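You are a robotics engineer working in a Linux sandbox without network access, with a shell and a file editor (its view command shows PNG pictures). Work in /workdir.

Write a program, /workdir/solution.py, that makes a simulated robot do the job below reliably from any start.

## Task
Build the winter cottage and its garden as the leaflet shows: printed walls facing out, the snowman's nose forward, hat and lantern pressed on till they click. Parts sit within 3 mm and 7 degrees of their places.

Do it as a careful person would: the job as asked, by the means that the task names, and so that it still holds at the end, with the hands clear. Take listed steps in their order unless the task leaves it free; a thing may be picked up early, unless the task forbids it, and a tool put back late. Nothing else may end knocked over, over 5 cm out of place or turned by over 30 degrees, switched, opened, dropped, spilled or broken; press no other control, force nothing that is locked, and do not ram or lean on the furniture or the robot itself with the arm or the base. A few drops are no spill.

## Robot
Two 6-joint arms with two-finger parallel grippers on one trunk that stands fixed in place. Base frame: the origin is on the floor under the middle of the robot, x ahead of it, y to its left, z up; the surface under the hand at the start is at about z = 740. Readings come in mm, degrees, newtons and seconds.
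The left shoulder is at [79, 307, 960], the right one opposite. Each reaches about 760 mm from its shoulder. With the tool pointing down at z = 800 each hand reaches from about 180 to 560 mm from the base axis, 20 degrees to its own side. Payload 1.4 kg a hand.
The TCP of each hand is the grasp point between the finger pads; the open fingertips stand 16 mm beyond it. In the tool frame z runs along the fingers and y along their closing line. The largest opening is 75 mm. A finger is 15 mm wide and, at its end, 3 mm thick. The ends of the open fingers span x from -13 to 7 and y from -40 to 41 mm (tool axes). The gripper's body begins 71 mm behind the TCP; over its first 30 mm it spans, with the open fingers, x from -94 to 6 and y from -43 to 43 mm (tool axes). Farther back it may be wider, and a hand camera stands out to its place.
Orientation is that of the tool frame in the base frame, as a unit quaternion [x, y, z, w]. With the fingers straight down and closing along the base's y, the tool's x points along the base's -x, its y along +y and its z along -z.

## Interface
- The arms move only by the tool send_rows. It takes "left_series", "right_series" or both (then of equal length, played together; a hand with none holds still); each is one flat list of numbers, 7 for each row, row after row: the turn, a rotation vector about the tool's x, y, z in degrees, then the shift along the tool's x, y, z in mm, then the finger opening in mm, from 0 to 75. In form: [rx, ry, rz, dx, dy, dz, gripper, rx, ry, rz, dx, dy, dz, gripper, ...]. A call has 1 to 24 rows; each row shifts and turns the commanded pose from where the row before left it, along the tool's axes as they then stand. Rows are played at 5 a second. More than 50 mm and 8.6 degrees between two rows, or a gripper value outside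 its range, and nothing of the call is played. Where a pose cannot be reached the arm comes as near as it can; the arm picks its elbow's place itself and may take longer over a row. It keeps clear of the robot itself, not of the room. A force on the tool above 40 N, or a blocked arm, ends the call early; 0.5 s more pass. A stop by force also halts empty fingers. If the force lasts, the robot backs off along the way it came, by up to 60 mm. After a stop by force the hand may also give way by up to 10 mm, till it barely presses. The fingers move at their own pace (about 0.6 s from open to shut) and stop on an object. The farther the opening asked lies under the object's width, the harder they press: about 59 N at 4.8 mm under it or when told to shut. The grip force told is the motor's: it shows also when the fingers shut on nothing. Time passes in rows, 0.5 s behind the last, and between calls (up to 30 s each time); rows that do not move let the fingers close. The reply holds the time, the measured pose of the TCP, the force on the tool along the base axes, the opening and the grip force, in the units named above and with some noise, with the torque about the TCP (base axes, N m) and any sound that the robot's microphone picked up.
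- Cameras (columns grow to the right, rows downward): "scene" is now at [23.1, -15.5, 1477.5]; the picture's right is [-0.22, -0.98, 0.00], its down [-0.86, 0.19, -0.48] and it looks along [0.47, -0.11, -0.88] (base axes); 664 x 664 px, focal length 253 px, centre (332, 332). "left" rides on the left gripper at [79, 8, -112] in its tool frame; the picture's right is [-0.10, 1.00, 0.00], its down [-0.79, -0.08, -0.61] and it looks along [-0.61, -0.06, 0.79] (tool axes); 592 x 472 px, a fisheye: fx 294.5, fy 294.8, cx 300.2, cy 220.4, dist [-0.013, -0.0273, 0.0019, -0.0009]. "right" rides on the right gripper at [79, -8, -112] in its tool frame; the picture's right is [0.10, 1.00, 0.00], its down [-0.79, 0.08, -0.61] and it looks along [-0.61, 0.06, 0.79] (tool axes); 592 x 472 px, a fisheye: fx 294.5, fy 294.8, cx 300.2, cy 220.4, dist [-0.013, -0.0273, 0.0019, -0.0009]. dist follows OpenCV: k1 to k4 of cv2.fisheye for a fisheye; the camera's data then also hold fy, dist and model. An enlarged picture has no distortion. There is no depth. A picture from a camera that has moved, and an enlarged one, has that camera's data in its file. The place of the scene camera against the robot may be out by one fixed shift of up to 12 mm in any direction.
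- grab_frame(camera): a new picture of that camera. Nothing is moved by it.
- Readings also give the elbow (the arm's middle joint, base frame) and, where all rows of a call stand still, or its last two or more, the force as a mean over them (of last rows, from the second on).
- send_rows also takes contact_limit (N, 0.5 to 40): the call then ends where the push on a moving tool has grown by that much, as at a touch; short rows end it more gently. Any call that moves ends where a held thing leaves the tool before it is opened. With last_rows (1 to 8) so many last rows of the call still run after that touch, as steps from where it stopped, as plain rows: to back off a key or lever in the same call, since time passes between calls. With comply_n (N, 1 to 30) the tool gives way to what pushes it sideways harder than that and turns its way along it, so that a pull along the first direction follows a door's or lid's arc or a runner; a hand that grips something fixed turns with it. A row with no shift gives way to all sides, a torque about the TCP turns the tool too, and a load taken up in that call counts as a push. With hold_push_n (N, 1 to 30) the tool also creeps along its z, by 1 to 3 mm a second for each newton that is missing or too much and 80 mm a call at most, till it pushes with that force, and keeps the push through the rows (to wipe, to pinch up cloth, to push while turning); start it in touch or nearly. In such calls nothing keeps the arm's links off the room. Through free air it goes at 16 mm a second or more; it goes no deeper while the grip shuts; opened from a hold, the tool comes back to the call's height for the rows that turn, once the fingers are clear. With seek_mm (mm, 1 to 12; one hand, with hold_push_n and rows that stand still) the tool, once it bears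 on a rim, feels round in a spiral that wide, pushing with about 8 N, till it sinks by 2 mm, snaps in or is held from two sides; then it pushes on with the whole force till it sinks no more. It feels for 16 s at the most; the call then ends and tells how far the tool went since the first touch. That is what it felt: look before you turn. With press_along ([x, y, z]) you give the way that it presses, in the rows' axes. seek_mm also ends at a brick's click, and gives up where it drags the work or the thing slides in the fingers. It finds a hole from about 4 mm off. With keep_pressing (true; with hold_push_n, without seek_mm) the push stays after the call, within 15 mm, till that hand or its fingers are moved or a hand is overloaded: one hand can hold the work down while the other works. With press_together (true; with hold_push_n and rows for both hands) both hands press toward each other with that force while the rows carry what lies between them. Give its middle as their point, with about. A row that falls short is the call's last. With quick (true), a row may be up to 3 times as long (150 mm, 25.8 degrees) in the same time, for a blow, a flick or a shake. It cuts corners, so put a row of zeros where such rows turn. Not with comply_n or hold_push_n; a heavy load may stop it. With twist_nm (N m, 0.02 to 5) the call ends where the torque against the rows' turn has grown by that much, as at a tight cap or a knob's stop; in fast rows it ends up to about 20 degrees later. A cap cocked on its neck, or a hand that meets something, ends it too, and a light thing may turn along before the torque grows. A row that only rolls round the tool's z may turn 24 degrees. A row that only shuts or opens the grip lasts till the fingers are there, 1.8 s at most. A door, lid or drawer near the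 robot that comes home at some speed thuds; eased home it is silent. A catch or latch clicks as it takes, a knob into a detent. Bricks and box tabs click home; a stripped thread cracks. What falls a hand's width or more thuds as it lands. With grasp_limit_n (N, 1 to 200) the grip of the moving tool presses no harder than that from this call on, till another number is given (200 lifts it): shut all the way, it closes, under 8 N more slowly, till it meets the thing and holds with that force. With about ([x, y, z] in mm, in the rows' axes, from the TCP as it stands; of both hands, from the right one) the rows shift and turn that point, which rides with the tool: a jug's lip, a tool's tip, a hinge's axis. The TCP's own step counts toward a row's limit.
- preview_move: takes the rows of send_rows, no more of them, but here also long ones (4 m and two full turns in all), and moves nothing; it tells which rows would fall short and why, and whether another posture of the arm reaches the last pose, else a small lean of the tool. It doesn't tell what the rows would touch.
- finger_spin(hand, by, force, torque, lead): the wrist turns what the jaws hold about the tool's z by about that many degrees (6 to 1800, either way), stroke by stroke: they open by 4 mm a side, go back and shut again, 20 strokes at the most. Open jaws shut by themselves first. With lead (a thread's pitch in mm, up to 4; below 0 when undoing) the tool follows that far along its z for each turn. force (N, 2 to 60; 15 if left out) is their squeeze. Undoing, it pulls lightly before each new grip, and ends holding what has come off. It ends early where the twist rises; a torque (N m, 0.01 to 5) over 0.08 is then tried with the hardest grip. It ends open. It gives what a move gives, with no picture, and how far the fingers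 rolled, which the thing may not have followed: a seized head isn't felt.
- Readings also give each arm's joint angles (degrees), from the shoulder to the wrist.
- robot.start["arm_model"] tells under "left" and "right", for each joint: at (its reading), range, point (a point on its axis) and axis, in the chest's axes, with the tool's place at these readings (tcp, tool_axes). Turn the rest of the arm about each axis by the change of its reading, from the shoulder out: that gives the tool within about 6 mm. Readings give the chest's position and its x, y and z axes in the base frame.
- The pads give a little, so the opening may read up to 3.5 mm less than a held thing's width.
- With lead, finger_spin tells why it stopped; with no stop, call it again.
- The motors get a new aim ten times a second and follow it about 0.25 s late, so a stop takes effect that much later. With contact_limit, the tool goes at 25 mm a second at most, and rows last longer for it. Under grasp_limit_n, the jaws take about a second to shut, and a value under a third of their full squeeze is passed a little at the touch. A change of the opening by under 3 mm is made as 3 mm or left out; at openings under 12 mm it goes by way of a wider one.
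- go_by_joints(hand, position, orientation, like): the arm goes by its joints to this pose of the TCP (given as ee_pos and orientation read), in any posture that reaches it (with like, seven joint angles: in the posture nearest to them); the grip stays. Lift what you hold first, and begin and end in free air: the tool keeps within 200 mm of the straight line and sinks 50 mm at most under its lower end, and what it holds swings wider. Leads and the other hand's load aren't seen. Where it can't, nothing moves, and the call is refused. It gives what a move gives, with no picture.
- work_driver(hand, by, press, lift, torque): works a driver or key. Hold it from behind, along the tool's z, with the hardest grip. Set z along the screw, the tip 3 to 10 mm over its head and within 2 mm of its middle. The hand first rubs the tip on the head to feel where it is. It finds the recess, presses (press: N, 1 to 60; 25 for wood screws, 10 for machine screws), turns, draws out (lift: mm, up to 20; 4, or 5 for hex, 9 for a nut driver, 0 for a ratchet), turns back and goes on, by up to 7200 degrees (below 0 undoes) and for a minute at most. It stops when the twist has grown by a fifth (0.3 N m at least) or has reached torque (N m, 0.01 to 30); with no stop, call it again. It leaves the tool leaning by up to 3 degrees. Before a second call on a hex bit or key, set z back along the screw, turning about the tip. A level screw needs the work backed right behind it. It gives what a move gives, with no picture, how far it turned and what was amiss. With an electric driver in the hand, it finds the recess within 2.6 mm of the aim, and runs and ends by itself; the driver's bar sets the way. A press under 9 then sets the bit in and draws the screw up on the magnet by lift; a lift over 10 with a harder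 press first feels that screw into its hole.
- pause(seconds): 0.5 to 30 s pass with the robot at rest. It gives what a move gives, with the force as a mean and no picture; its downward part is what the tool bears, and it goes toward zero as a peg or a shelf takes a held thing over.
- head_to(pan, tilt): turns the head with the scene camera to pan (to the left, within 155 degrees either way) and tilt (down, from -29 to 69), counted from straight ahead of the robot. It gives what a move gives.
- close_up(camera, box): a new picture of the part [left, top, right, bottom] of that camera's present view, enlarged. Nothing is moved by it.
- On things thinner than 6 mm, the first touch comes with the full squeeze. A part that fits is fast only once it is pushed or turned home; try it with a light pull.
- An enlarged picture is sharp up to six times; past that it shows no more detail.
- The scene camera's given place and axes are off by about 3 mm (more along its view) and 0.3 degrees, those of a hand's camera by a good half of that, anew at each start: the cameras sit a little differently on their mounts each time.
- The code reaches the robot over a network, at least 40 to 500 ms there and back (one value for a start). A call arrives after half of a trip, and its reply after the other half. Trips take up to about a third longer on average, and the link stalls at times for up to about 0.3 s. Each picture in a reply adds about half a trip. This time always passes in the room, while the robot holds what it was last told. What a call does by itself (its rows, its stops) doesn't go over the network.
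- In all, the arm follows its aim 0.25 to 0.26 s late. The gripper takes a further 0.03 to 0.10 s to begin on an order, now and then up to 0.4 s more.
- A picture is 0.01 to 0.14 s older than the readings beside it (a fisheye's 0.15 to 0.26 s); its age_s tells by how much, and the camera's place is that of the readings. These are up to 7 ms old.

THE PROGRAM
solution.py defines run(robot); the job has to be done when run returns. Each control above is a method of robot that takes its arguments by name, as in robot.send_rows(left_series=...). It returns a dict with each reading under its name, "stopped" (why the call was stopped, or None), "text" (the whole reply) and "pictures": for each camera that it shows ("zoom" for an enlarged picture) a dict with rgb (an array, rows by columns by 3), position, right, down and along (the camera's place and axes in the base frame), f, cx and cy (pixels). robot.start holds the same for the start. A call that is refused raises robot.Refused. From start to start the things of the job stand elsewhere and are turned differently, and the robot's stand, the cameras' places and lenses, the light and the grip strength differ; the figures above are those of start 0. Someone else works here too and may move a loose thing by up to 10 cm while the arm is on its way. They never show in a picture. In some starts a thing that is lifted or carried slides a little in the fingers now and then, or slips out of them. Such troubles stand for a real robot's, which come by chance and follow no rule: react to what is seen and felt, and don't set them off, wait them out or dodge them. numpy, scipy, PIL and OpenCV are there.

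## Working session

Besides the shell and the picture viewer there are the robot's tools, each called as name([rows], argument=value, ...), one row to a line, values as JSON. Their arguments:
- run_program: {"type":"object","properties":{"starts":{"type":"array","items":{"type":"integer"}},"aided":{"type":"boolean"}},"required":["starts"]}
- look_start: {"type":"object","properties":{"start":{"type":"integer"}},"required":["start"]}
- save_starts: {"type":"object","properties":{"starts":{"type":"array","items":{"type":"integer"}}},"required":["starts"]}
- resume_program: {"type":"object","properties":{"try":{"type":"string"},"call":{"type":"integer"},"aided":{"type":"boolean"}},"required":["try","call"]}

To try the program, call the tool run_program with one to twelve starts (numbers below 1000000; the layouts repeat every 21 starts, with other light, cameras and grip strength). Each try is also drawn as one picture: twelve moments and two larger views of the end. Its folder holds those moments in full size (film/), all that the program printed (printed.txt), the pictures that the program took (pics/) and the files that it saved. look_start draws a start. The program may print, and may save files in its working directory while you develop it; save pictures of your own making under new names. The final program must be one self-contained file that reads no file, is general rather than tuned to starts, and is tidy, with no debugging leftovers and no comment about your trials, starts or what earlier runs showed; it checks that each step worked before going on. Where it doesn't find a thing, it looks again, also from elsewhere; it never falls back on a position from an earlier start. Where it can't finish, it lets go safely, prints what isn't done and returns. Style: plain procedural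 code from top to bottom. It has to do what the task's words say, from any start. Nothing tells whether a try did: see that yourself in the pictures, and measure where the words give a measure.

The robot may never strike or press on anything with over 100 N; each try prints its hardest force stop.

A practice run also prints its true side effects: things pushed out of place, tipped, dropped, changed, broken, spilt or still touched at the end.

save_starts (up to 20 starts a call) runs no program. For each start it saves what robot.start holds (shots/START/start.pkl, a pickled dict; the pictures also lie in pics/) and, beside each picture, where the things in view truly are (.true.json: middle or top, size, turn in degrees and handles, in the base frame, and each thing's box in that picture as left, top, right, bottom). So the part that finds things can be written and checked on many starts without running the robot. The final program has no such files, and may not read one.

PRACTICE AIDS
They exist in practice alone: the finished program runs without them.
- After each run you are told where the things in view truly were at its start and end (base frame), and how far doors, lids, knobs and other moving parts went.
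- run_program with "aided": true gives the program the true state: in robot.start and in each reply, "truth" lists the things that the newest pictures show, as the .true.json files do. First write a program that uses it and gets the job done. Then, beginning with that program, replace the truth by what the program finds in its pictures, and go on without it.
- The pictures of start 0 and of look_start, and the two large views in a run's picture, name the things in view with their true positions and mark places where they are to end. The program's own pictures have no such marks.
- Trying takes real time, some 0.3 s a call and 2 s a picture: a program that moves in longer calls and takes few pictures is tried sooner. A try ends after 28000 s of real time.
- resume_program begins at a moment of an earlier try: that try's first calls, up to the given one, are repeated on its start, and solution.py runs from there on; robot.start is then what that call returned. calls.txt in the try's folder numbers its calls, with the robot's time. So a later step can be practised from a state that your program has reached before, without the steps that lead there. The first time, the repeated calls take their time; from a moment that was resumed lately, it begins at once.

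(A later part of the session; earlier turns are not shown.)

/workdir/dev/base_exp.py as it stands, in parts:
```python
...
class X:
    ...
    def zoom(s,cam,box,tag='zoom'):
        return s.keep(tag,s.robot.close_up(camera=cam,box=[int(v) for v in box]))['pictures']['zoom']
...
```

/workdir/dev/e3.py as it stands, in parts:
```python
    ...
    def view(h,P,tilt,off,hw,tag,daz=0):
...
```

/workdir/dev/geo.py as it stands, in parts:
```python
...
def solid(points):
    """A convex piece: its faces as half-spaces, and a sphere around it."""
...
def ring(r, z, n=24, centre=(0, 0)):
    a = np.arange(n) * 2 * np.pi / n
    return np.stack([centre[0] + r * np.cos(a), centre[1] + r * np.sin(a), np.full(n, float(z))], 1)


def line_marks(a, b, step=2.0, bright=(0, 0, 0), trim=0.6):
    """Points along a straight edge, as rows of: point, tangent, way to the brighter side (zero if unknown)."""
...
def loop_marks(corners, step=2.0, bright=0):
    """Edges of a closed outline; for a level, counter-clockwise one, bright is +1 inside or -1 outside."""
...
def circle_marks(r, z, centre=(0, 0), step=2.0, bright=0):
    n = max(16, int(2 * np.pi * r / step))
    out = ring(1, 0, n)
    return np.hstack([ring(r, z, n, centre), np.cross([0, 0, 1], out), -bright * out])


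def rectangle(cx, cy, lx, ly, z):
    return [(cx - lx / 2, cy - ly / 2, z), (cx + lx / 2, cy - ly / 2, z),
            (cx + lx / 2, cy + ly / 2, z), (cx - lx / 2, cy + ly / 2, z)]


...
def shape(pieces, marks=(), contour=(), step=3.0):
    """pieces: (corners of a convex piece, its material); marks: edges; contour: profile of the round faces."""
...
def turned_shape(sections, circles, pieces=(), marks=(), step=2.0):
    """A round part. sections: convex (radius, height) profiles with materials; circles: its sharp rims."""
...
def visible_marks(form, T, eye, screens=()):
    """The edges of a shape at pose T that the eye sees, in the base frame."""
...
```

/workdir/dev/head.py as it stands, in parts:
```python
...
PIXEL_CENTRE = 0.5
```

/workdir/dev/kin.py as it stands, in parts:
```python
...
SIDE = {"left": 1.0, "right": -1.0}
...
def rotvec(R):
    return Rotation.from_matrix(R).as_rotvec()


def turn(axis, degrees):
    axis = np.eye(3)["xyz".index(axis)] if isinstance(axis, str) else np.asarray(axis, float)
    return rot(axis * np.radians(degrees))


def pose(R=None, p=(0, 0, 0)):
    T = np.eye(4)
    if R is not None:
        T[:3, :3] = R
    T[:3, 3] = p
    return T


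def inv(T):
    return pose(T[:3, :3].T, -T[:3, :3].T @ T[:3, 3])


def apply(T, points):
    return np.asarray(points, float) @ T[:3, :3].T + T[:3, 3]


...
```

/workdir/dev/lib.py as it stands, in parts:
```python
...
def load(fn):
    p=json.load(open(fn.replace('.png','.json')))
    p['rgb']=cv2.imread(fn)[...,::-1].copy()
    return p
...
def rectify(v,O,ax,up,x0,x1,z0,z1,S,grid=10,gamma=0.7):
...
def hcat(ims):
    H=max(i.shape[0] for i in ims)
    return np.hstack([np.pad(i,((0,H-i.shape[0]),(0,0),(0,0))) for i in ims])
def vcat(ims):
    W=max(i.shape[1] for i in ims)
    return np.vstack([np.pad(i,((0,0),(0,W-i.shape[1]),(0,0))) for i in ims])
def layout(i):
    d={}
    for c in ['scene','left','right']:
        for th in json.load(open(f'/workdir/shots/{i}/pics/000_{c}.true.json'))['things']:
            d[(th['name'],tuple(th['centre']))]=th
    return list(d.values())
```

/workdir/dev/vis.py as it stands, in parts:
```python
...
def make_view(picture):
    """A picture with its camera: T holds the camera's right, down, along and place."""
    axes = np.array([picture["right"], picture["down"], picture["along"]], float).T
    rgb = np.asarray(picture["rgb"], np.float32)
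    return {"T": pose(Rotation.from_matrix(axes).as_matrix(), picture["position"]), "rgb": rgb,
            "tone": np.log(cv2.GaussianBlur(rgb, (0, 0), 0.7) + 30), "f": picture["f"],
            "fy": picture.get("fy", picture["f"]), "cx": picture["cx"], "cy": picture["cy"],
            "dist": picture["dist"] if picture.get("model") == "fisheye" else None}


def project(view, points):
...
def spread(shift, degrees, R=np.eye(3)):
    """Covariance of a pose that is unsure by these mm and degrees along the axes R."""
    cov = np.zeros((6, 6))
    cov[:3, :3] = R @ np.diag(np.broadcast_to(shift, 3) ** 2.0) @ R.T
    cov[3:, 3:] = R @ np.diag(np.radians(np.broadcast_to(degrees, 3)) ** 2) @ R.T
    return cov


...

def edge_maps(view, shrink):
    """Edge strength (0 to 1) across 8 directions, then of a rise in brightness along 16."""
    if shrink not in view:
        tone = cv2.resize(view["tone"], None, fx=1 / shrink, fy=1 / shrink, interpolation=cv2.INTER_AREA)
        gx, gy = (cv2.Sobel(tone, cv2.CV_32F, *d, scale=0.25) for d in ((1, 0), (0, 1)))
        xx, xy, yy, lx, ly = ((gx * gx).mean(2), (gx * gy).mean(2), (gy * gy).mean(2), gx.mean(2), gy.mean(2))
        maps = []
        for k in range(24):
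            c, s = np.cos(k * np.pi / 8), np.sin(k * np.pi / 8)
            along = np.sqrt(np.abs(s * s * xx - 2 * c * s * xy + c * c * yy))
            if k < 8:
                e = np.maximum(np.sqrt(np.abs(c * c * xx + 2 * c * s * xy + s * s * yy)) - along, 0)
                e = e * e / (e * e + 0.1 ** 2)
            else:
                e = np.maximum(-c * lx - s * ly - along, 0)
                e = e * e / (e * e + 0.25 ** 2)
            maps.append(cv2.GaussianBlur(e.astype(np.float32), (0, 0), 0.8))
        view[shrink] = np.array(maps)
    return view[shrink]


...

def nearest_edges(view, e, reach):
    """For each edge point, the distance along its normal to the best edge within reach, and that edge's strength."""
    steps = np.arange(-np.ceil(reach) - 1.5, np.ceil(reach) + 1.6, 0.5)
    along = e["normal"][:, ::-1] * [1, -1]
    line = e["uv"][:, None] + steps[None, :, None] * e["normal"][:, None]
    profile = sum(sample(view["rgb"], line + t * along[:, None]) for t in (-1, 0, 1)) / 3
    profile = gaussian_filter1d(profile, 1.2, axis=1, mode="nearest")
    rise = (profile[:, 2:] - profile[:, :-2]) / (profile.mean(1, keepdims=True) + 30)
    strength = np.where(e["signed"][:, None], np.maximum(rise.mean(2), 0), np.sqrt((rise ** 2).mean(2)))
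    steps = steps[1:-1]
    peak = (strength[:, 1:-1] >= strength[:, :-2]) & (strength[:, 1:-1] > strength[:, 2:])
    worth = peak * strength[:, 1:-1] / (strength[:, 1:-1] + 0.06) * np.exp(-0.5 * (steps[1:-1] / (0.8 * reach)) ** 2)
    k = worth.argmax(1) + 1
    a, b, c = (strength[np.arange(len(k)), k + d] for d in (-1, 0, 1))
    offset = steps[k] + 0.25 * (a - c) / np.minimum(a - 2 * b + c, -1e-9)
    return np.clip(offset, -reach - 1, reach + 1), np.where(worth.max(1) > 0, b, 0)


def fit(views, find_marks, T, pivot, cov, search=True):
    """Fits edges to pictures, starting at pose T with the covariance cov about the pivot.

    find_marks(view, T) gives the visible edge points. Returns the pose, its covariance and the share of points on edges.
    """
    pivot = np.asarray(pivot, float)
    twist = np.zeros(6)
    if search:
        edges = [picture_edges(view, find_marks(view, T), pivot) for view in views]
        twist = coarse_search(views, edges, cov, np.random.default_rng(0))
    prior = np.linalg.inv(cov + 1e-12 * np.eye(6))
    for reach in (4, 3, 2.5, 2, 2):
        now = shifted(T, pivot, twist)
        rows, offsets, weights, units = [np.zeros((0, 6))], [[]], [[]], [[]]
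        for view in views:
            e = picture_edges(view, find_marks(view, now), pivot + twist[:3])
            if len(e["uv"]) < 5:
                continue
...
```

View /workdir/pics/a.png

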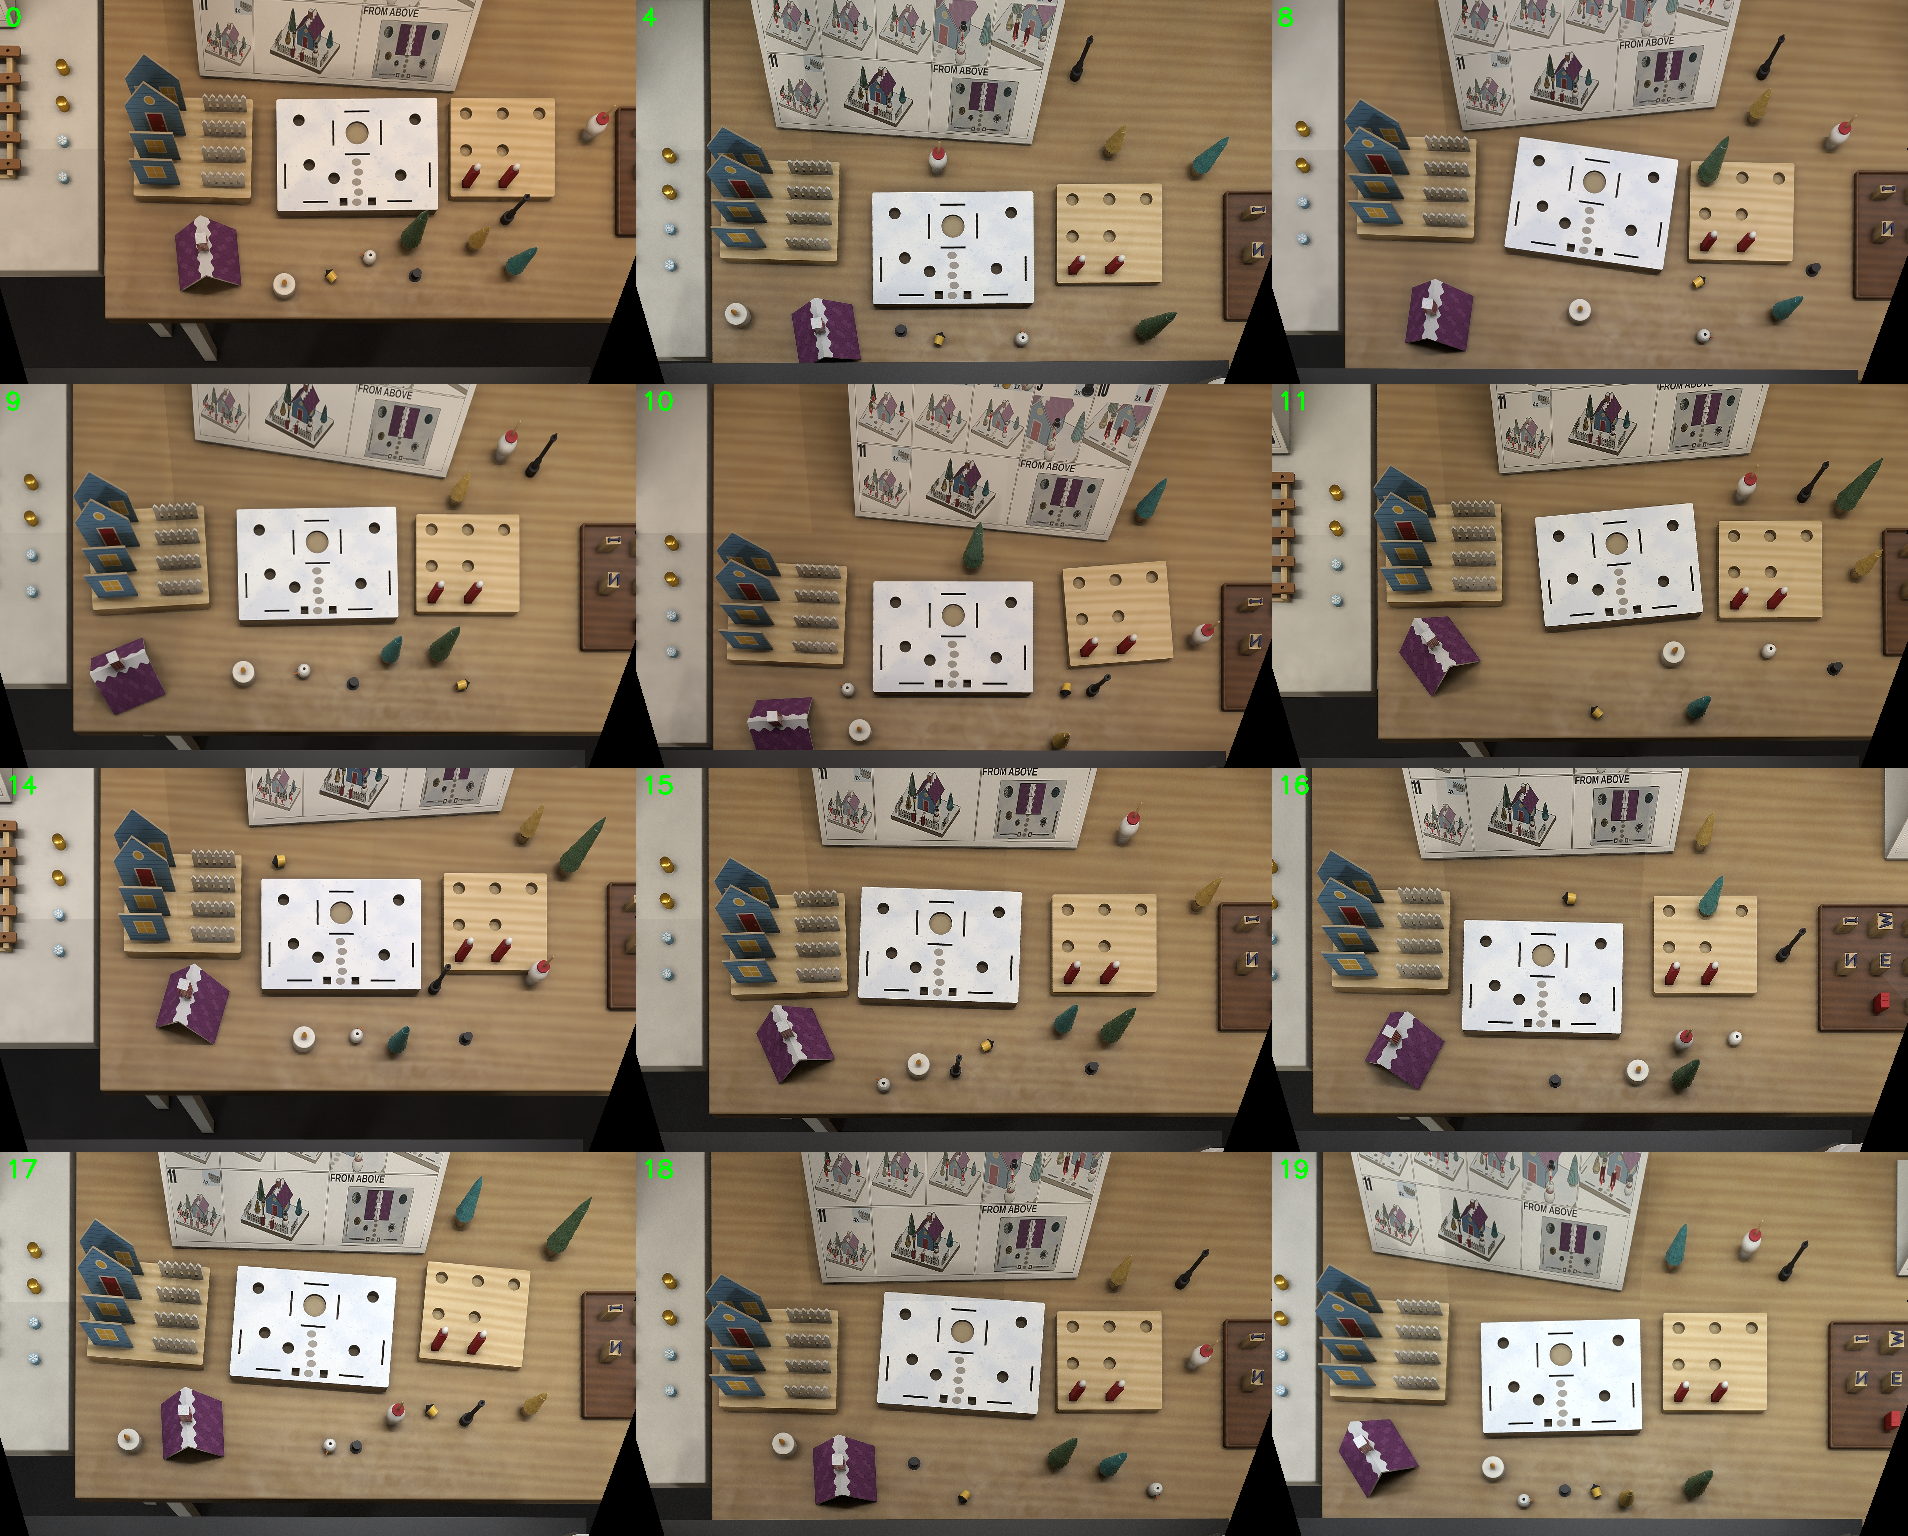

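```bash
cd /workdir/dev; cat > shapes.py <<'EOF'


# ---------------------------------------------------------------- the kit

SLOTS = {"door": (0, 0.5, 0), "back": (0, 69.5, 180), "left": (-38.5, 35, -90), "right": (38.5, 35, 90),
         "front left": (-68, -76, 0), "front right": (68, -76, 0),
         "far left": (-117, -34, -90), "far right": (117, -34, 90)}
HOLES = {"green tree": (-94, 56), "teal tree": (94, 56), "gold tree": (-78, -16), "lamp post": (-38, -38),
         "snowman body": (70, -34)}
GATE = [(-23, -76), (23, -76)]
RECESS = (0, 35)
RACK_SLOTS = [(x, y) for x in (-52, 52) for y in (-60, -20, 20, 60)]
HOLDER_HOLES = [(-60, 60), (0, 60), (60, 60), (-60, 0), (0, 0)]
HOLDER_POSTS = [(-60, -60), (0, -60)]


def paint(form, material, x0, x1, y0, y1, z0, z1):
    inside = ((form["skin"][:, :3] >= (x0, y0, z0)) & (form["skin"][:, :3] <= (x1, y1, z1))).all(1)
    form["materials"] = np.where(inside, material, form["materials"])


def base_shape():
    marks = [loop_marks(rectangle(0, 0, 260, 180, 0), 6, 1), circle_marks(18.7, 0, RECESS, 3, -1)]
    for x, y, angle in SLOTS.values():
        marks.append(loop_marks(rectangle(x, y, *((3.6, 41) if angle % 180 else (41, 3.6)), 0), 3, -1))
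    marks += [circle_marks(9.5, 0, hole, 2.5, -1) for hole in HOLES.values()]
    marks += [loop_marks(rectangle(x, y, 13, 13, 0), 2.5, -1) for x, y in GATE]
    form = shape([(box(-130, 130, -90, 90, -18, 0), "")], marks, step=7)
    paint(form, "snow", -129, 129, -89, 89, -1, 1)
    paint(form, "", -45, 45, -82, 75, -1, 1)
    for x, y in HOLES.values():
        paint(form, "", x - 11, x + 11, y - 11, y + 11, -1, 1)
        paint(form, "hole", x - 6, x + 6, y - 6, y + 6, -1, 1)
    return form


def rack_shape():
    marks = [loop_marks(rectangle(-3, 0, 196, 160, 0), 6)]
    return shape([(box(-101, 95, -80, 80, -16, 0), "")], marks, step=7)


def holder_shape():
    marks = [loop_marks(rectangle(0, 0, 170, 164, 0), 6)] + [circle_marks(9.5, 0, c, 2.5, -1) for c in HOLDER_HOLES]
    return shape([(box(-85, 85, -82, 82, -12, 0), "")], marks, step=7)


def upright(outline, y):
    return [(x, y, z) for x, z in outline]


def flat_shape(outlines, edge, material, prints=()):
    """A part of 3 mm board with a tab: convex outlines, the outer edge, and printed fields on the face toward -y."""
    tab = [(-20, 0), (-20, -10), (20, -10), (20, 0)]
    pieces = [(np.array(upright(o, -1.5) + upright(o, 1.5), float), material) for o in list(outlines) + [tab]]
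    marks = [loop_marks(upright(edge + tab, y)) for y in (-1.5, 1.5)]
    marks += [line_marks((x, -1.5, z), (x, 1.5, z), 1.0, trim=0.3) for x, z in edge + tab[1:3]]
    for _, x0, x1, z0, z1 in prints:
        marks.append(loop_marks(upright([(x0, z0), (x1, z0), (x1, z1), (x0, z1)], -1.5)))
    form = shape(pieces, marks)
    if prints:
        paint(form, "blue", -39, 39, -2, -1.4, 1, 97)
    for colour, x0, x1, z0, z1 in prints:
        paint(form, "", x0 - 2, x1 + 2, -2, -1.4, z0 - 2, z1 + 2)
        paint(form, colour, x0 + 3, x1 - 3, -2, -1.4, z0 + 3, z1 - 3)
    return form


def wall_shape(outline, prints):
    return flat_shape([outline], outline, "", prints)


def fence_shape():
    pickets = [[(x + 4, 0), (x + 4, 26.5), (x, 30.5), (x - 4, 26.5), (x - 4, 0)] for x in range(30, -31, -12)]
    rails = [[(-34, z0), (34, z0), (34, z1), (-34, z1)] for z0, z1 in ((0, 7), (16, 21))]
    edge = [(34, 0)]
    for picket in pickets:
        edge += [(picket[0][0], 21)] + picket[1:4] + [(picket[4][0], 21)]
    return flat_shape(pickets + rails, edge + [(-34, 0)], "white")


def roof_shape():
    pieces, marks = [(box(-9, 9, -9, 9, 44, 75), "")], []
    for s in (-1, 1):
        section = [(0, 53.1), (51 * s, 2.1), (48.9 * s, 0), (0, 48.9)]
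        pieces.append((np.array(upright(section, -46) + upright(section, 46)), "purple"))
        marks += [line_marks((x, -46, z), (x, 46, z)) for x, z in section[1:3]]
        marks += [line_marks(*upright(ends, y)) for y in (-46, 46) for ends in (section[:2], section[2:])]
        marks += [line_marks((9 * s, y, 45), (9 * s, y, 75)) for y in (-9, 9)]
    form = shape(pieces, marks + [loop_marks(rectangle(0, 0, 18, 18, 75))], step=4)
    paint(form, "", -16, 16, -47, 47, 0, 76)
    paint(form, "white", -7, 7, -45, -10, 46, 54)
    paint(form, "white", -7, 7, 10, 45, 46, 54)
    form["materials"][form["skin"][:, 5] < 0.3] = ""
    return form


def ball(r, centre, z0, z1, height=None):
    """Profile of a ball between two heights."""
    a = np.linspace(*np.arcsin(np.clip((np.array([z0, z1]) - centre) / (height or r), -0.995, 0.995)), 8)
    return list(zip(r * np.cos(a), centre + (height or r) * np.sin(a)))


def tube(r, z0, z1):
    return [(r, z0), (r, z1)]


def tree_shape(colour, radius, height):
    cone = [(radius - 0.6, 16), (4.2, height - 10), (0.5, height)]
    return turned_shape([(tube(9, 0, 13), ""), (tube(5, 13, 16), ""), (cone, colour)],
                        [(9, 0), (9, 13), (radius - 0.6, 16)], step=2.5)


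def head_shape():
    nose = apply(pose(turn("x", 90), (0, 0, 8.5)), np.vstack([ring(2, 10.5, 8), ring(0.4, 17, 8)]))
    marks = [line_marks((2 * s, -11, 8.5), (0.4 * s, -17, 8.5), 0.6) for s in (-1, 1)]
    return turned_shape([(ball(11, 8.5, 0, 17), "white")], [(7, 0), (7, 17), (2.5, 17)], [(nose, "orange")], marks, 1.2)


def gate_post_shape():
    marks = [loop_marks(rectangle(0, 0, 12, 12, z), 1.5) for z in (0, 50)]
    marks += [line_marks((x, y, 0), (x, y, 50)) for x in (-6, 6) for y in (-6, 6)]
    return turned_shape([(ball(5, 54, 50, 59), "white")], [], [(box(-6, 6, -6, 6, 0, 50), "red")], marks)


def kit_shapes():
    gable = [(40, 0), (40, 58), (0, 98), (-40, 58), (-40, 0)]
    side = [(32.5, 0), (32.5, 56.5), (-32.5, 56.5), (-32.5, 0)]
    return {
        "base": base_shape(), "rack": rack_shape(), "holder": holder_shape(),
        "door gable": wall_shape(gable, [("red", -13.5, 13.5, 0.5, 45)]),
        "window gable": wall_shape(gable, [("yellow", -31, -7, 17, 45), ("yellow", 7, 31, 17, 45)]),
        "side wall": wall_shape(side, [("yellow", -14.5, 14.5, 16, 44)]),
        "fence": fence_shape(), "roof": roof_shape(), "gate post": gate_post_shape(), "snowman head": head_shape(),
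        "green tree": tree_shape("green", 16, 97), "teal tree": tree_shape("teal", 14, 79),
        "gold tree": tree_shape("gold", 12, 61),
        "tea light": turned_shape([(tube(18, 0, 17), "white"), ([(2, 17), (4, 24), (3, 30), (0.5, 36)], "orange")],
                                  [(18, 0), (18, 17)]),
        "snowman body": turned_shape([(tube(9, 0, 13), "white"), (ball(14.3, 25.5, 13, 37), "white"),
                                      (tube(9.6, 37, 39.5), "red"), (tube(2, 39.5, 63.5), "")],
                                     [(9, 0), (9.6, 37), (9.6, 39.5), (2, 63.5)]),
        "lamp post": turned_shape([(tube(9, 0, 13), "black"), ([(5.2, 13), (5.2, 25), (3.3, 30)], "black"),
                                   (tube(3.3, 30, 62), "black"), (tube(4.7, 62, 64.5), "black"),
                                   (tube(2, 64.5, 70), "black")], [(9, 0), (9, 13), (4.7, 62), (4.7, 64.5), (2, 70)]),
        "hat": turned_shape([(tube(10.5, 0, 2), "black"), (tube(6.75, 2, 14), "black")],
                            [(10.5, 0), (10.5, 2), (6.75, 14)], step=1.5),
        "lantern": turned_shape([(tube(7, 0, 14), "yellow"), ([(9, 14), (9, 15), (1.5, 21)], "black")],
                                [(7, 0), (3, 0), (7, 14), (9, 14)], step=1.5)}


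def finger_corners(sign, opening):
    tip = [(16, -3, 3), (-4, -22, 6), (-30, -46, 13)]
    root = [(-30, -46, 13), (-52, -94, 23), (-70, -94, 23)]
    return [np.array([(x, sign * (opening / 2 + y), z) for z, back, thick in rows for x in (back, 7)
                      for y in (0, thick)], float) for rows in (tip, root)]


def hand_shape(hand, opening):
    y = 8 * SIDE[hand]
    pieces = finger_corners(-1, opening) + finger_corners(1, opening)
    pieces += [box(-94, 6, -43, 43, -88, -66), np.vstack([ring(30, z, 8, (-44, 0)) for z in (-145, -88)]),
               box(-20, 72, y - 8, y + 8, -128, -117)]
    return {"solids": [solid(c) for c in pieces]}
EOF
cat > /tmp/s1.py <<'EOF'
import sys,time;sys.path.insert(0,'/workdir/dev')
from lib import *
t=time.time();F=kit_shapes();print(time.time()-t,{k:(len(f['skin']),len(f['marks'])) for k,f in F.items()})
V=pickle.load(open('/tmp/parts.pkl','rb'))
for th in layout(1): print(th['name'],th['centre'],th['size'],th['yaw'],end=' | ')
def lie(az,tilt,p): return pose(turn('z',az)@turn('y',tilt),p)
jobs=[('lantern','lantern',lie(10,82,(350,-260,747))),('lamp','lamp post',pose(None,(352,-195,740))),('head','snowman head',pose(turn('z',-10),(367,-106,740))),
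('tea','tea light',pose(None,(346,5,740))),('body','snowman body',pose(None,(655,-264,740))),('hat','hat',pose(None,(633,-190,740))),('teal','teal tree',pose(None,(663,-372,740))),
('gold','gold tree',pose(None,(444,-515,740))),('posts','gate post',pose(turn('z',2),(450,-300,745))),('roof','roof',pose(turn('z',-57),(381,185,740)))]
ims=[];out={}
for tag,k,T in jobs:
    v=V[tag];fm=lambda view,T:visible_marks(F[k],T,view['T'][:3,3])
    c=apply(T,F[k]['centre'])
    f=fit([v],fm,T,c,spread([8,8,1],[1,1,1] if k in('lamp post',) else [5,5,15] if k in('lantern','snowman head') else [.5,.5,8]))
    f=fit([v],fm,f['T'],c,spread([2,2,1],[3,3,10] if k in('lantern','snowman head') else [.5,.5,3]))
    print(k,'%.2f'%f['share'],f['T'][:3,3],f['T'][:3,2]);out[k]=(tag,f['T'])
    m=fm(v,f['T']);uv=project(v,m[:,:3]);cc=(uv.min(0)+uv.max(0))/2;hw=np.ptp(uv,axis=0).max()*0.62
    S=380/(2*hw);im=cv2.warpAffine((255*(v['rgb'][...,::-1]/255)**0.6).astype(np.uint8),np.array([[S,0,190-S*cc[0]],[0,S,190-S*cc[1]]]),(380,380),flags=cv2.INTER_CUBIC)
    for u,w in (uv-cc)*S+190: cv2.circle(im,(int(u+.5),int(w+.5)),1,(0,255,0),-1)
    ims.append(im)
pickle.dump(out,open('/tmp/poses.pkl','wb'))
cv2.imwrite('/workdir/pics/a.png',vcat([hcat(ims[:5]),hcat(ims[5:])]))
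EOF
python3 /tmp/s1.py
```

```text
0.39915895462036133 {'base': (2178, 596), 'rack': (1494, 120), 'holder': (1346, 225), 'door gable': (1626, 421), 'window gable': (1626, 453), 'side wall': (1006, 334), 'fence': (788, 394), 'roof': (1956, 564), 'gate post': (753, 164), 'snowman head': (1253, 98), 'green tree': (1280, 149), 'teal tree': (930, 140), 'gold tree': (654, 131), 'tea light': (1218, 160), 'snowman body': (1203, 142), 'lamp post': (771, 138), 'hat': (695, 124), 'lantern': (616, 118)}
snowy garden base [503.0, -128.0, 749.0] [260.0, 180.0, 18.0] -87.0 | door gable [568.0, 189.0, 800.0] [80.0, 3.0, 108.0] -89.0 | window gable [608.0, 189.0, 800.0] [80.0, 3.0, 108.0] -89.0 | side wall [488.0, 188.0, 780.0] [65.0, 3.0, 66.0] -89.0 | side wall [528.0, 188.0, 780.0] [65.0, 3.0, 66.0] -89.0 | picket fence [489.0, 84.0, 767.0] [68.0, 3.0, 40.0] -89.0 | picket fence [529.0, 84.0, 767.0] [68.0, 3.0, 40.0] -89.0 | picket fence [569.0, 85.0, 767.0] [68.0, 3.0, 40.0] -89.0 | picket fence [609.0, 85.0, 767.0] [68.0, 3.0, 40.0] -89.0 | cottage roof [381.0, 185.0, 778.0] [102.0, 92.0, 75.0] 125.0 | battery tea light [346.0, 5.0, 758.0] [36.0, 36.0, 36.0] -36.0 | green paper tree [655.0, -512.0, 788.0] [32.0, 32.0, 97.0] -41.0 | teal paper tree [663.0, -372.0, 779.0] [28.0, 28.0, 79.0] 60.0 | gold paper tree [444.0, -515.0, 770.0] [24.0, 24.0, 61.0] 63.0 | snowman body [655.0, -264.0, 772.0] [29.0, 29.0, 64.0] 173.0 | snowman head [367.0, -106.0, 749.0] [22.0, 28.0, 17.0] -27.0 | lantern 0.77 [ 356.53 -255.43  744.68] [0.98 0.15 0.15]
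lamp post 0.84 [ 352.82 -192.    739.61] [-0. -0.  1.]
snowman head 0.84 [ 368.94 -103.85  738.64] [0.03 0.02 1.  ]
tea light 0.66 [346.33   4.83 739.29] [-0.  0.  1.]
snowman body 0.75 [ 655.68 -263.67  738.8 ] [-0.  0.  1.]
hat 0.62 [ 637.61 -193.47  738.75] [0. 0. 1.]
teal tree 0.54 [ 665.95 -372.02  740.29] [-0. -0.  1.]
gold tree 0.50 [ 442.52 -516.57  740.44] [0.01 0.   1.  ]
gate post 0.63 [ 474.19 -306.91  746.78] [-0. -0.  1.]
roof 0.61 [379.01 182.45 740.46] [0.01 0.01 1.  ]
```

View /workdir/pics/a.png

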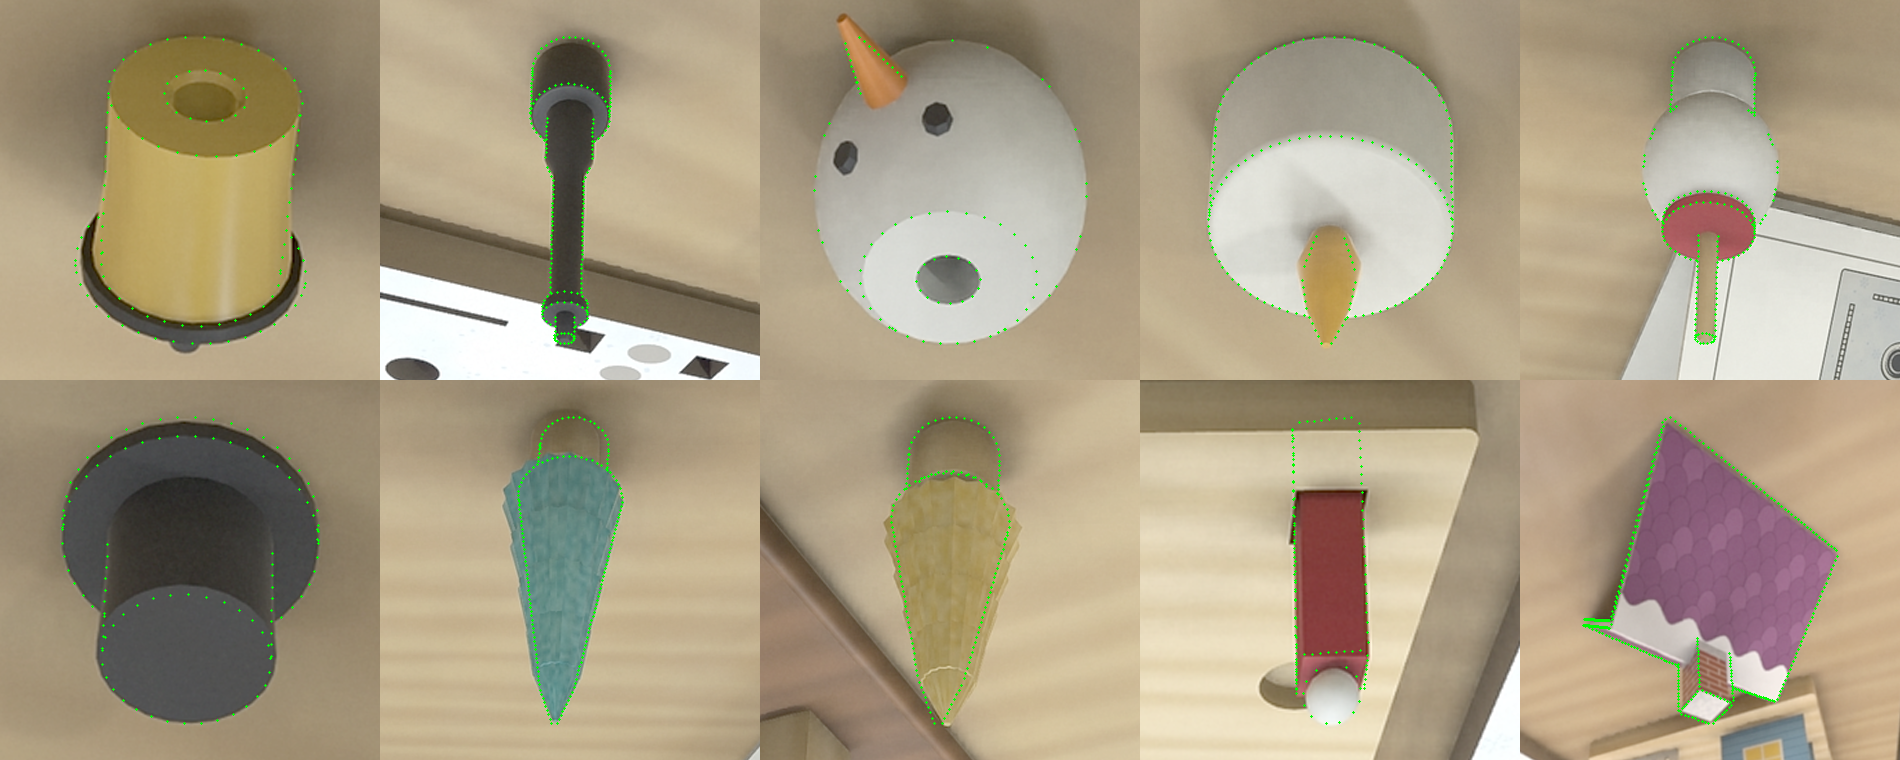

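```bash
cd /workdir/dev; cat >> vis.py <<'EOF'


def mosaic(views):
    """Joins enlarged pictures, taken from one place, into one view."""
    f = max(view["f"] for view in views)
    spans = np.array([(np.array([[0, 0], view["rgb"].shape[1::-1]]) - (view["cx"], view["cy"])) * f / view["f"]
                      for view in views])
    low = np.floor(spans[:, 0].min(0))
    size = tuple(int(n) for n in spans[:, 1].max(0) - low)
    rgb = np.zeros(size[::-1] + (3,), np.float32)
    for view, span in zip(views, spans):
        k = f / view["f"]
        shift = span[0] - low + (k - 1) * PIXEL_CENTRE
        cv2.warpAffine(view["rgb"], np.array([[k, 0, shift[0]], [0, k, shift[1]]]), size, rgb, cv2.INTER_LINEAR,
                       cv2.BORDER_TRANSPARENT)
    return {"T": views[0]["T"], "rgb": rgb, "f": f, "fy": f, "cx": -low[0], "cy": -low[1], "dist": None}
EOF
python3 - <<'EOF'
import re
s=open('/workdir/dev/vis.py').read()
s=s.replace('''    return {"T": pose(Rotation.from_matrix(axes).as_matrix(), picture["position"]), "rgb": rgb,
            "tone": np.log(cv2.GaussianBlur(rgb, (0, 0), 0.7) + 30), "f": picture["f"],
''','''    return {"T": pose(Rotation.from_matrix(axes).as_matrix(), picture["position"]), "rgb": rgb, "f": picture["f"],
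''')
a=s.index('def edge_maps');b=s.index('def nearest_edges')
s=s[:a]+'''def edge_maps(rgb, shrink):
    """Edge strength (0 to 1) across 8 directions, then of a rise in brightness along 16."""
    tone = np.log(cv2.GaussianBlur(rgb, (0, 0), 0.7) + 30)
    tone = cv2.resize(tone, None, fx=1 / shrink, fy=1 / shrink, interpolation=cv2.INTER_AREA)
    gx, gy = (cv2.Sobel(tone, cv2.CV_32F, *d, scale=0.25) for d in ((1, 0), (0, 1)))
    xx, xy, yy, lx, ly = (cv2.transform(a, np.full((1, 3), 1 / 3)) for a in (gx * gx, gx * gy, gy * gy, gx, gy))
    maps = []
    for k in range(24):
        c, s = float(np.cos(k * np.pi / 8)), float(np.sin(k * np.pi / 8))
        along = np.sqrt(np.abs(s * s * xx - 2 * c * s * xy + c * c * yy))
        if k < 8:
            e = np.maximum(np.sqrt(np.abs(c * c * xx + 2 * c * s * xy + s * s * yy)) - along, 0)
        else:
            e = np.maximum(-c * lx - s * ly - along, 0)
        maps.append(cv2.GaussianBlur(e * e / (e * e + (0.1 if k < 8 else 0.25) ** 2), (0, 0), 0.8))
    return np.array(maps)


def coarse_search(views, edges, cov):
    """The twist within the covariance that lays most edge points on edges of the pictures."""
    rng = np.random.default_rng(0)
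    root = np.linalg.cholesky(cov + 1e-12 * np.eye(6))
    parts = []
    for view, e in zip(views, edges):
        if len(e["uv"]) < 5:
            continue
        keep = rng.permutation(len(e["uv"]))[:220]
        k = np.round(np.arctan2(e["normal"][keep, 1], e["normal"][keep, 0]) * 8 / np.pi).astype(int)
        motion = (e["motion"][keep] @ root).astype(np.float32)
        reach = np.sqrt((motion ** 2).sum((1, 2)).mean())
        low = np.maximum(e["uv"].min(0) - 3 * reach - 16, 0).astype(int)
        high = (e["uv"].max(0) + 3 * reach + 16).astype(int)
        parts.append((view["rgb"][low[1]:high[1], low[0]:high[0]], (e["uv"][keep] - low).astype(np.float32), motion,
                      np.where(e["signed"][keep], 8 + k % 16, k % 8), reach, {}))
    if not parts:
        return np.zeros(6)
    width, best = 1.0, np.zeros((1, 6))
    for count in (2500, 900, 600, 500, 400):
        tries = best[rng.integers(len(best), size=count)] + width * rng.standard_normal((count, 6))
        tries[:len(best)] = best
        score = -0.006 * (tries ** 2).sum(1)
        for rgb, uv, motion, channel, reach, maps in parts:
            least = np.log2(max(rgb.shape) / 450)
            shrink = int(2 ** np.clip(np.round(max(least, np.log2(reach * width / 3.5 + 1e-6))), 0, 3))
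            if shrink not in maps:
                maps[shrink] = edge_maps(rgb, shrink)
            at = (uv[:, :, None] + motion @ tries.T.astype(np.float32) + 0.5) / shrink
            u = np.clip(at[:, 0].astype(int), 0, maps[shrink].shape[2] - 1)
            v = np.clip(at[:, 1].astype(int), 0, maps[shrink].shape[1] - 1)
            score += maps[shrink][channel[:, None], v, u].sum(0) / sum(len(p[1]) for p in parts)
        best = tries[np.argsort(-score)[:max(4, count // 80)]]
        width *= 0.42
    return root @ best[0]


'''+s[b:]
s=s.replace("coarse_search(views, edges, cov, np.random.default_rng(0))","coarse_search(views, edges, cov)")
open('/workdir/dev/vis.py','w').write(s)
EOF
cat >> lib.py <<'EOF'
def survey_views(i):
    d=glob.glob(f'/workdir/runs/0[01][04]_start{i}')[0]
    return mosaic([make_view(load(f)) for f in sorted(glob.glob(d+'/pics/*zoom.png'))]),make_view(load(d+'/pics/003_scene.png'))
EOF
cat > /tmp/s2.py <<'EOF'
import sys,time;sys.path.insert(0,'/workdir/dev')
from lib import *
F=kit_shapes();out=[];ims=[]
for i in range(20):
    v,w=survey_views(i);L=layout(i);b=[t for t in L if 'base' in t['name']][0]
    TB=pose(turn('z',b['yaw']),b['centre'][:2]+[758])
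    fm=lambda view,T:visible_marks(F['base'],T,view['T'][:3,3])
    t=time.time();f=fit([v],fm,TB,TB[:3,3],spread(8,[.3,.3,1]));f=fit([v],fm,f['T'],TB[:3,3],spread(8,[.3,.3,1]),False)
    R=f['T'][:3,:3];yaw=np.degrees(np.arctan2(R[1,0],R[0,0]));TB=pose(turn('z',yaw),TB[:3,3])
    D=TB@inv(f['T']);out.append(D)
    print(i,'%.2f %.2fs'%(f['share'],time.time()-t),f['T'][:3,3]-TB[:3,3],np.degrees(rotvec(D[:3,:3])),v['rgb'].shape,v['f'].__round__())
    if i in(4,8):
        v['T']=D@v['T'];w['T']=D@w['T']
        ws=np.array([t['centre'] for t in L if t['name'] in('door gable','window gable','side wall','picket fence')]);c=ws.mean(0);Rr=turn('z',[t for t in L if t['name']=='door gable'][0]['yaw'])
        hc={4:(428,-321),8:(440,-310)}[i]
        ims.append(hcat([rectify(v,(c[0],c[1],756),Rr[:,0],Rr[:,1],-115,115,-100,100,2.2,20),rectify(v,(*hc,752),(0,-1,0),(1,0,0),-110,110,-100,100,2.2,20),rectify(v,apply(TB,(0,35,0)),TB[:3,0],TB[:3,1],-45,45,-45,45,4.9,10)]))
        cv2.imwrite(f'/workdir/pics/w{i}.png',cv2.resize(w['rgb'][60:330,150:520,::-1],None,fx=1.6,fy=1.6));ims[-1]=hcat([ims[-1],cv2.imread(f'/workdir/pics/w{i}.png')])
pickle.dump(out,open('/tmp/D.pkl','wb'))
cv2.imwrite('/workdir/pics/a.png',vcat(ims))
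EOF
python3 /tmp/s2.py
```

```text
0 0.98 0.08s [-1.75 -3.86  9.25] [-0.08  0.2   0.  ] (1043, 1771, 3) 1332
1 0.99 0.10s [-12.32   3.84   7.94] [ 0.08 -0.37  0.  ] (1035, 1763, 3) 1327
2 0.99 0.09s [1.6  2.9  3.96] [-0.11 -0.09 -0.  ] (1043, 1770, 3) 1333
3 0.98 0.08s [4.26 4.25 6.41] [-0.06  0.12  0.  ] (1034, 1762, 3) 1326
4 0.99 0.08s [ 6.29 -5.84  9.76] [ 0.13  0.26 -0.  ] (1038, 1760, 3) 1326
5 0.99 0.08s [-7.46 -4.93  7.14] [ 0.04  0.04 -0.  ] (1043, 1772, 3) 1330
6 0.99 0.08s [ 4.23 10.55 -2.31] [-0.18 -0.14  0.  ] (1036, 1763, 3) 1327
7 0.94 0.11s [-5.22  1.11 13.53] [-0.02  0.07  0.  ] (1043, 1773, 3) 1333
8 0.98 0.08s [-3.07 -0.94  6.65] [-0.11  0.24  0.  ] (1043, 1776, 3) 1336
9 0.92 0.07s [ 0.51 -0.2   3.73] [-0.2   0.12  0.  ] (1040, 1771, 3) 1332
10 0.99 0.08s [ 0.77 -6.6   4.44] [ 0.04  0.11 -0.  ] (1044, 1770, 3) 1333
11 0.99 0.08s [-7.96 -1.71 -0.29] [ 0.03 -0.33  0.  ] (1041, 1774, 3) 1336
12 0.99 0.08s [ 3.09 -7.52  1.82] [ 0.35 -0.11  0.  ] (1037, 1760, 3) 1323
13 0.97 0.07s [-3.97 10.82  1.63] [-0.09  0.16  0.  ] (1035, 1763, 3) 1326
14 0.99 0.08s [-7.22  4.19  3.  ] [-0.17 -0.26 -0.  ] (1040, 1769, 3) 1330
15 0.99 0.08s [4.51 0.12 5.86] [ 0.09 -0.01  0.  ] (1044, 1764, 3) 1330
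16 0.99 0.08s [6.26 5.13 1.2 ] [-0.14 -0.05 -0.  ] (1040, 1766, 3) 1328[ WARN:0@1.785] global loadsave.cpp:1063 imwrite_ Unsupported depth image for selected encoder is fallbacked to CV_8U.
Traceback (most recent call last):
  File "/tmp/s2.py", line 5, in <module>
    v,w=survey_views(i);L=layout(i);b=[t for t in L if 'base' in t['name']][0]
        ~~~~~~~~~~~~^^^
  File "/workdir/dev/lib.py", line 52, in survey_views
    return mosaic([make_view(load(f)) for f in sorted(glob.glob(d+'/pics/*zoom.png'))]),make_view(load(d+'/pics/003_scene.png'))
                                                                                                  ~~~~^^^^^^^^^^^^^^^^^^^^^^^^^
  File "/workdir/dev/lib.py", line 7, in load
    p=json.load(open(fn.replace('.png','.json')))
                ~~~~^^^^^^^^^^^^^^^^^^^^^^^^^^^^
FileNotFoundError: [Errno 2] No such file or directory: '/workdir/runs/010_start17/pics/003_scene.json'
```

View /workdir/pics/a.png

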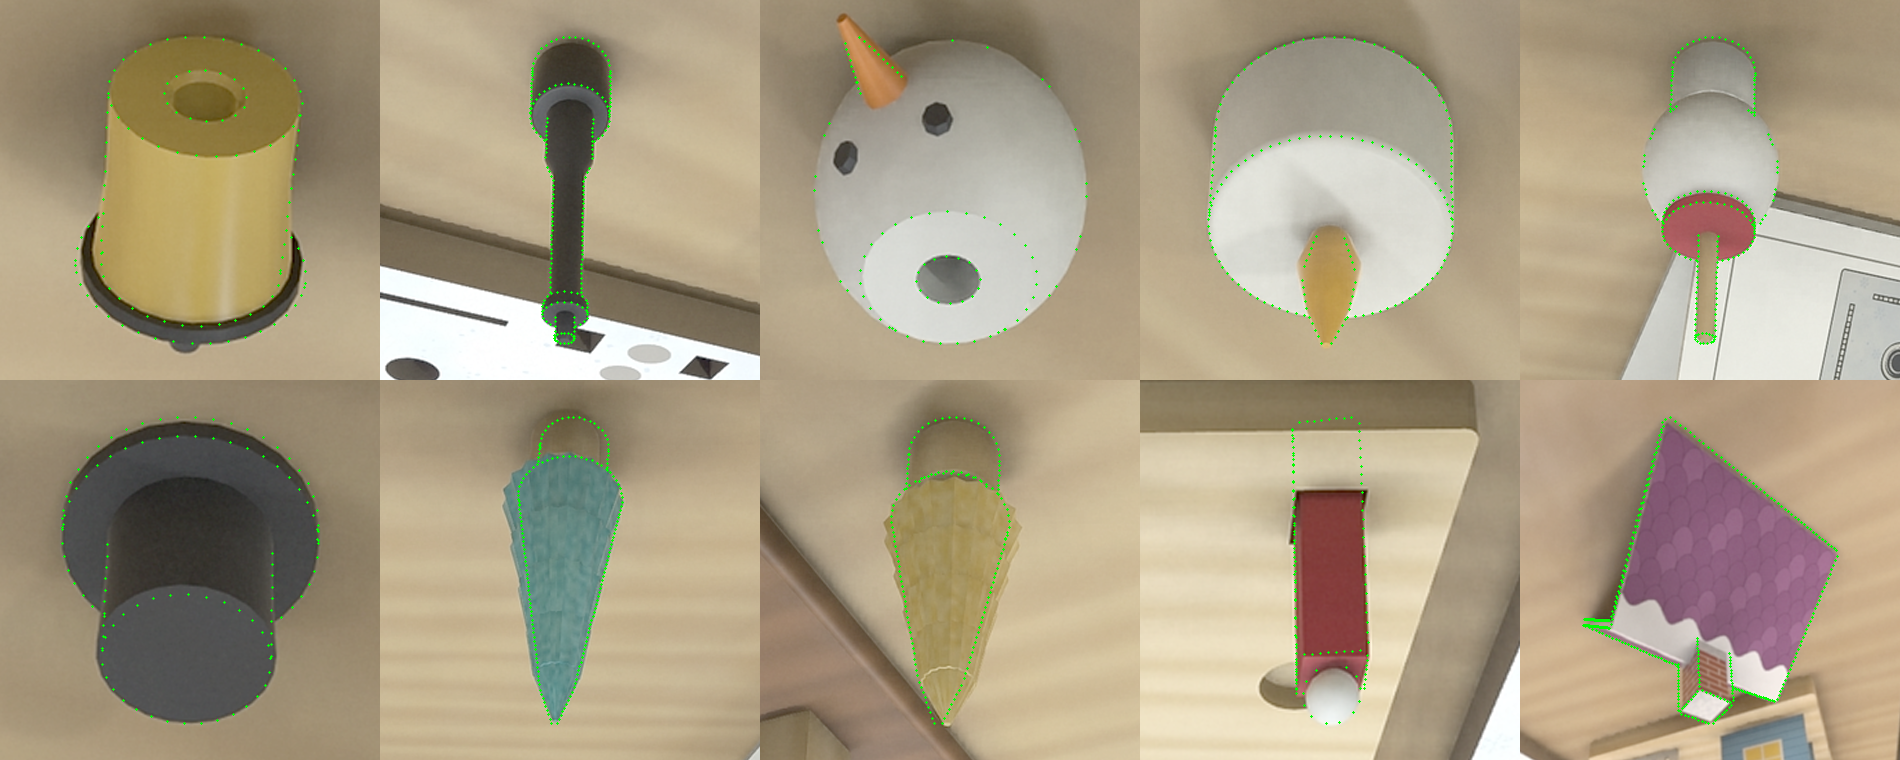

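```bash
cd /workdir; sed -i "s#load(d+'/pics/003_scene.png')#load(sorted(glob.glob(d+'/pics/*scene.png'))[-1])#" dev/lib.py; ls runs/010_start17/pics | tr '\n' ' '; python3 /tmp/s2.py 2>&1 | tail -3
```

```text
000_left.json 000_left.png 000_right.json 000_right.png 000_scene.json 000_scene.png 004_scene.json 004_scene.png 005_zoom.json 005_zoom.png 006_zoom.json 006_zoom.png 007_zoom.json 007_zoom.png 008_zoom.json 008_zoom.png 009_zoom.json 009_zoom.png 010_zoom.json 010_zoom.png 17 0.98 0.07s [ 2.68 -3.12  1.77] [-0.1  -0.17 -0.  ] (1042, 1767, 3) 1330
18 0.99 0.07s [-1.52 -6.7   9.06] [-0.04 -0.04 -0.  ] (1041, 1772, 3) 1332
19 0.95 0.08s [ 0.99 -9.41  1.86] [ 0.17  0.08 -0.  ] (1040, 1764, 3) 1331
```

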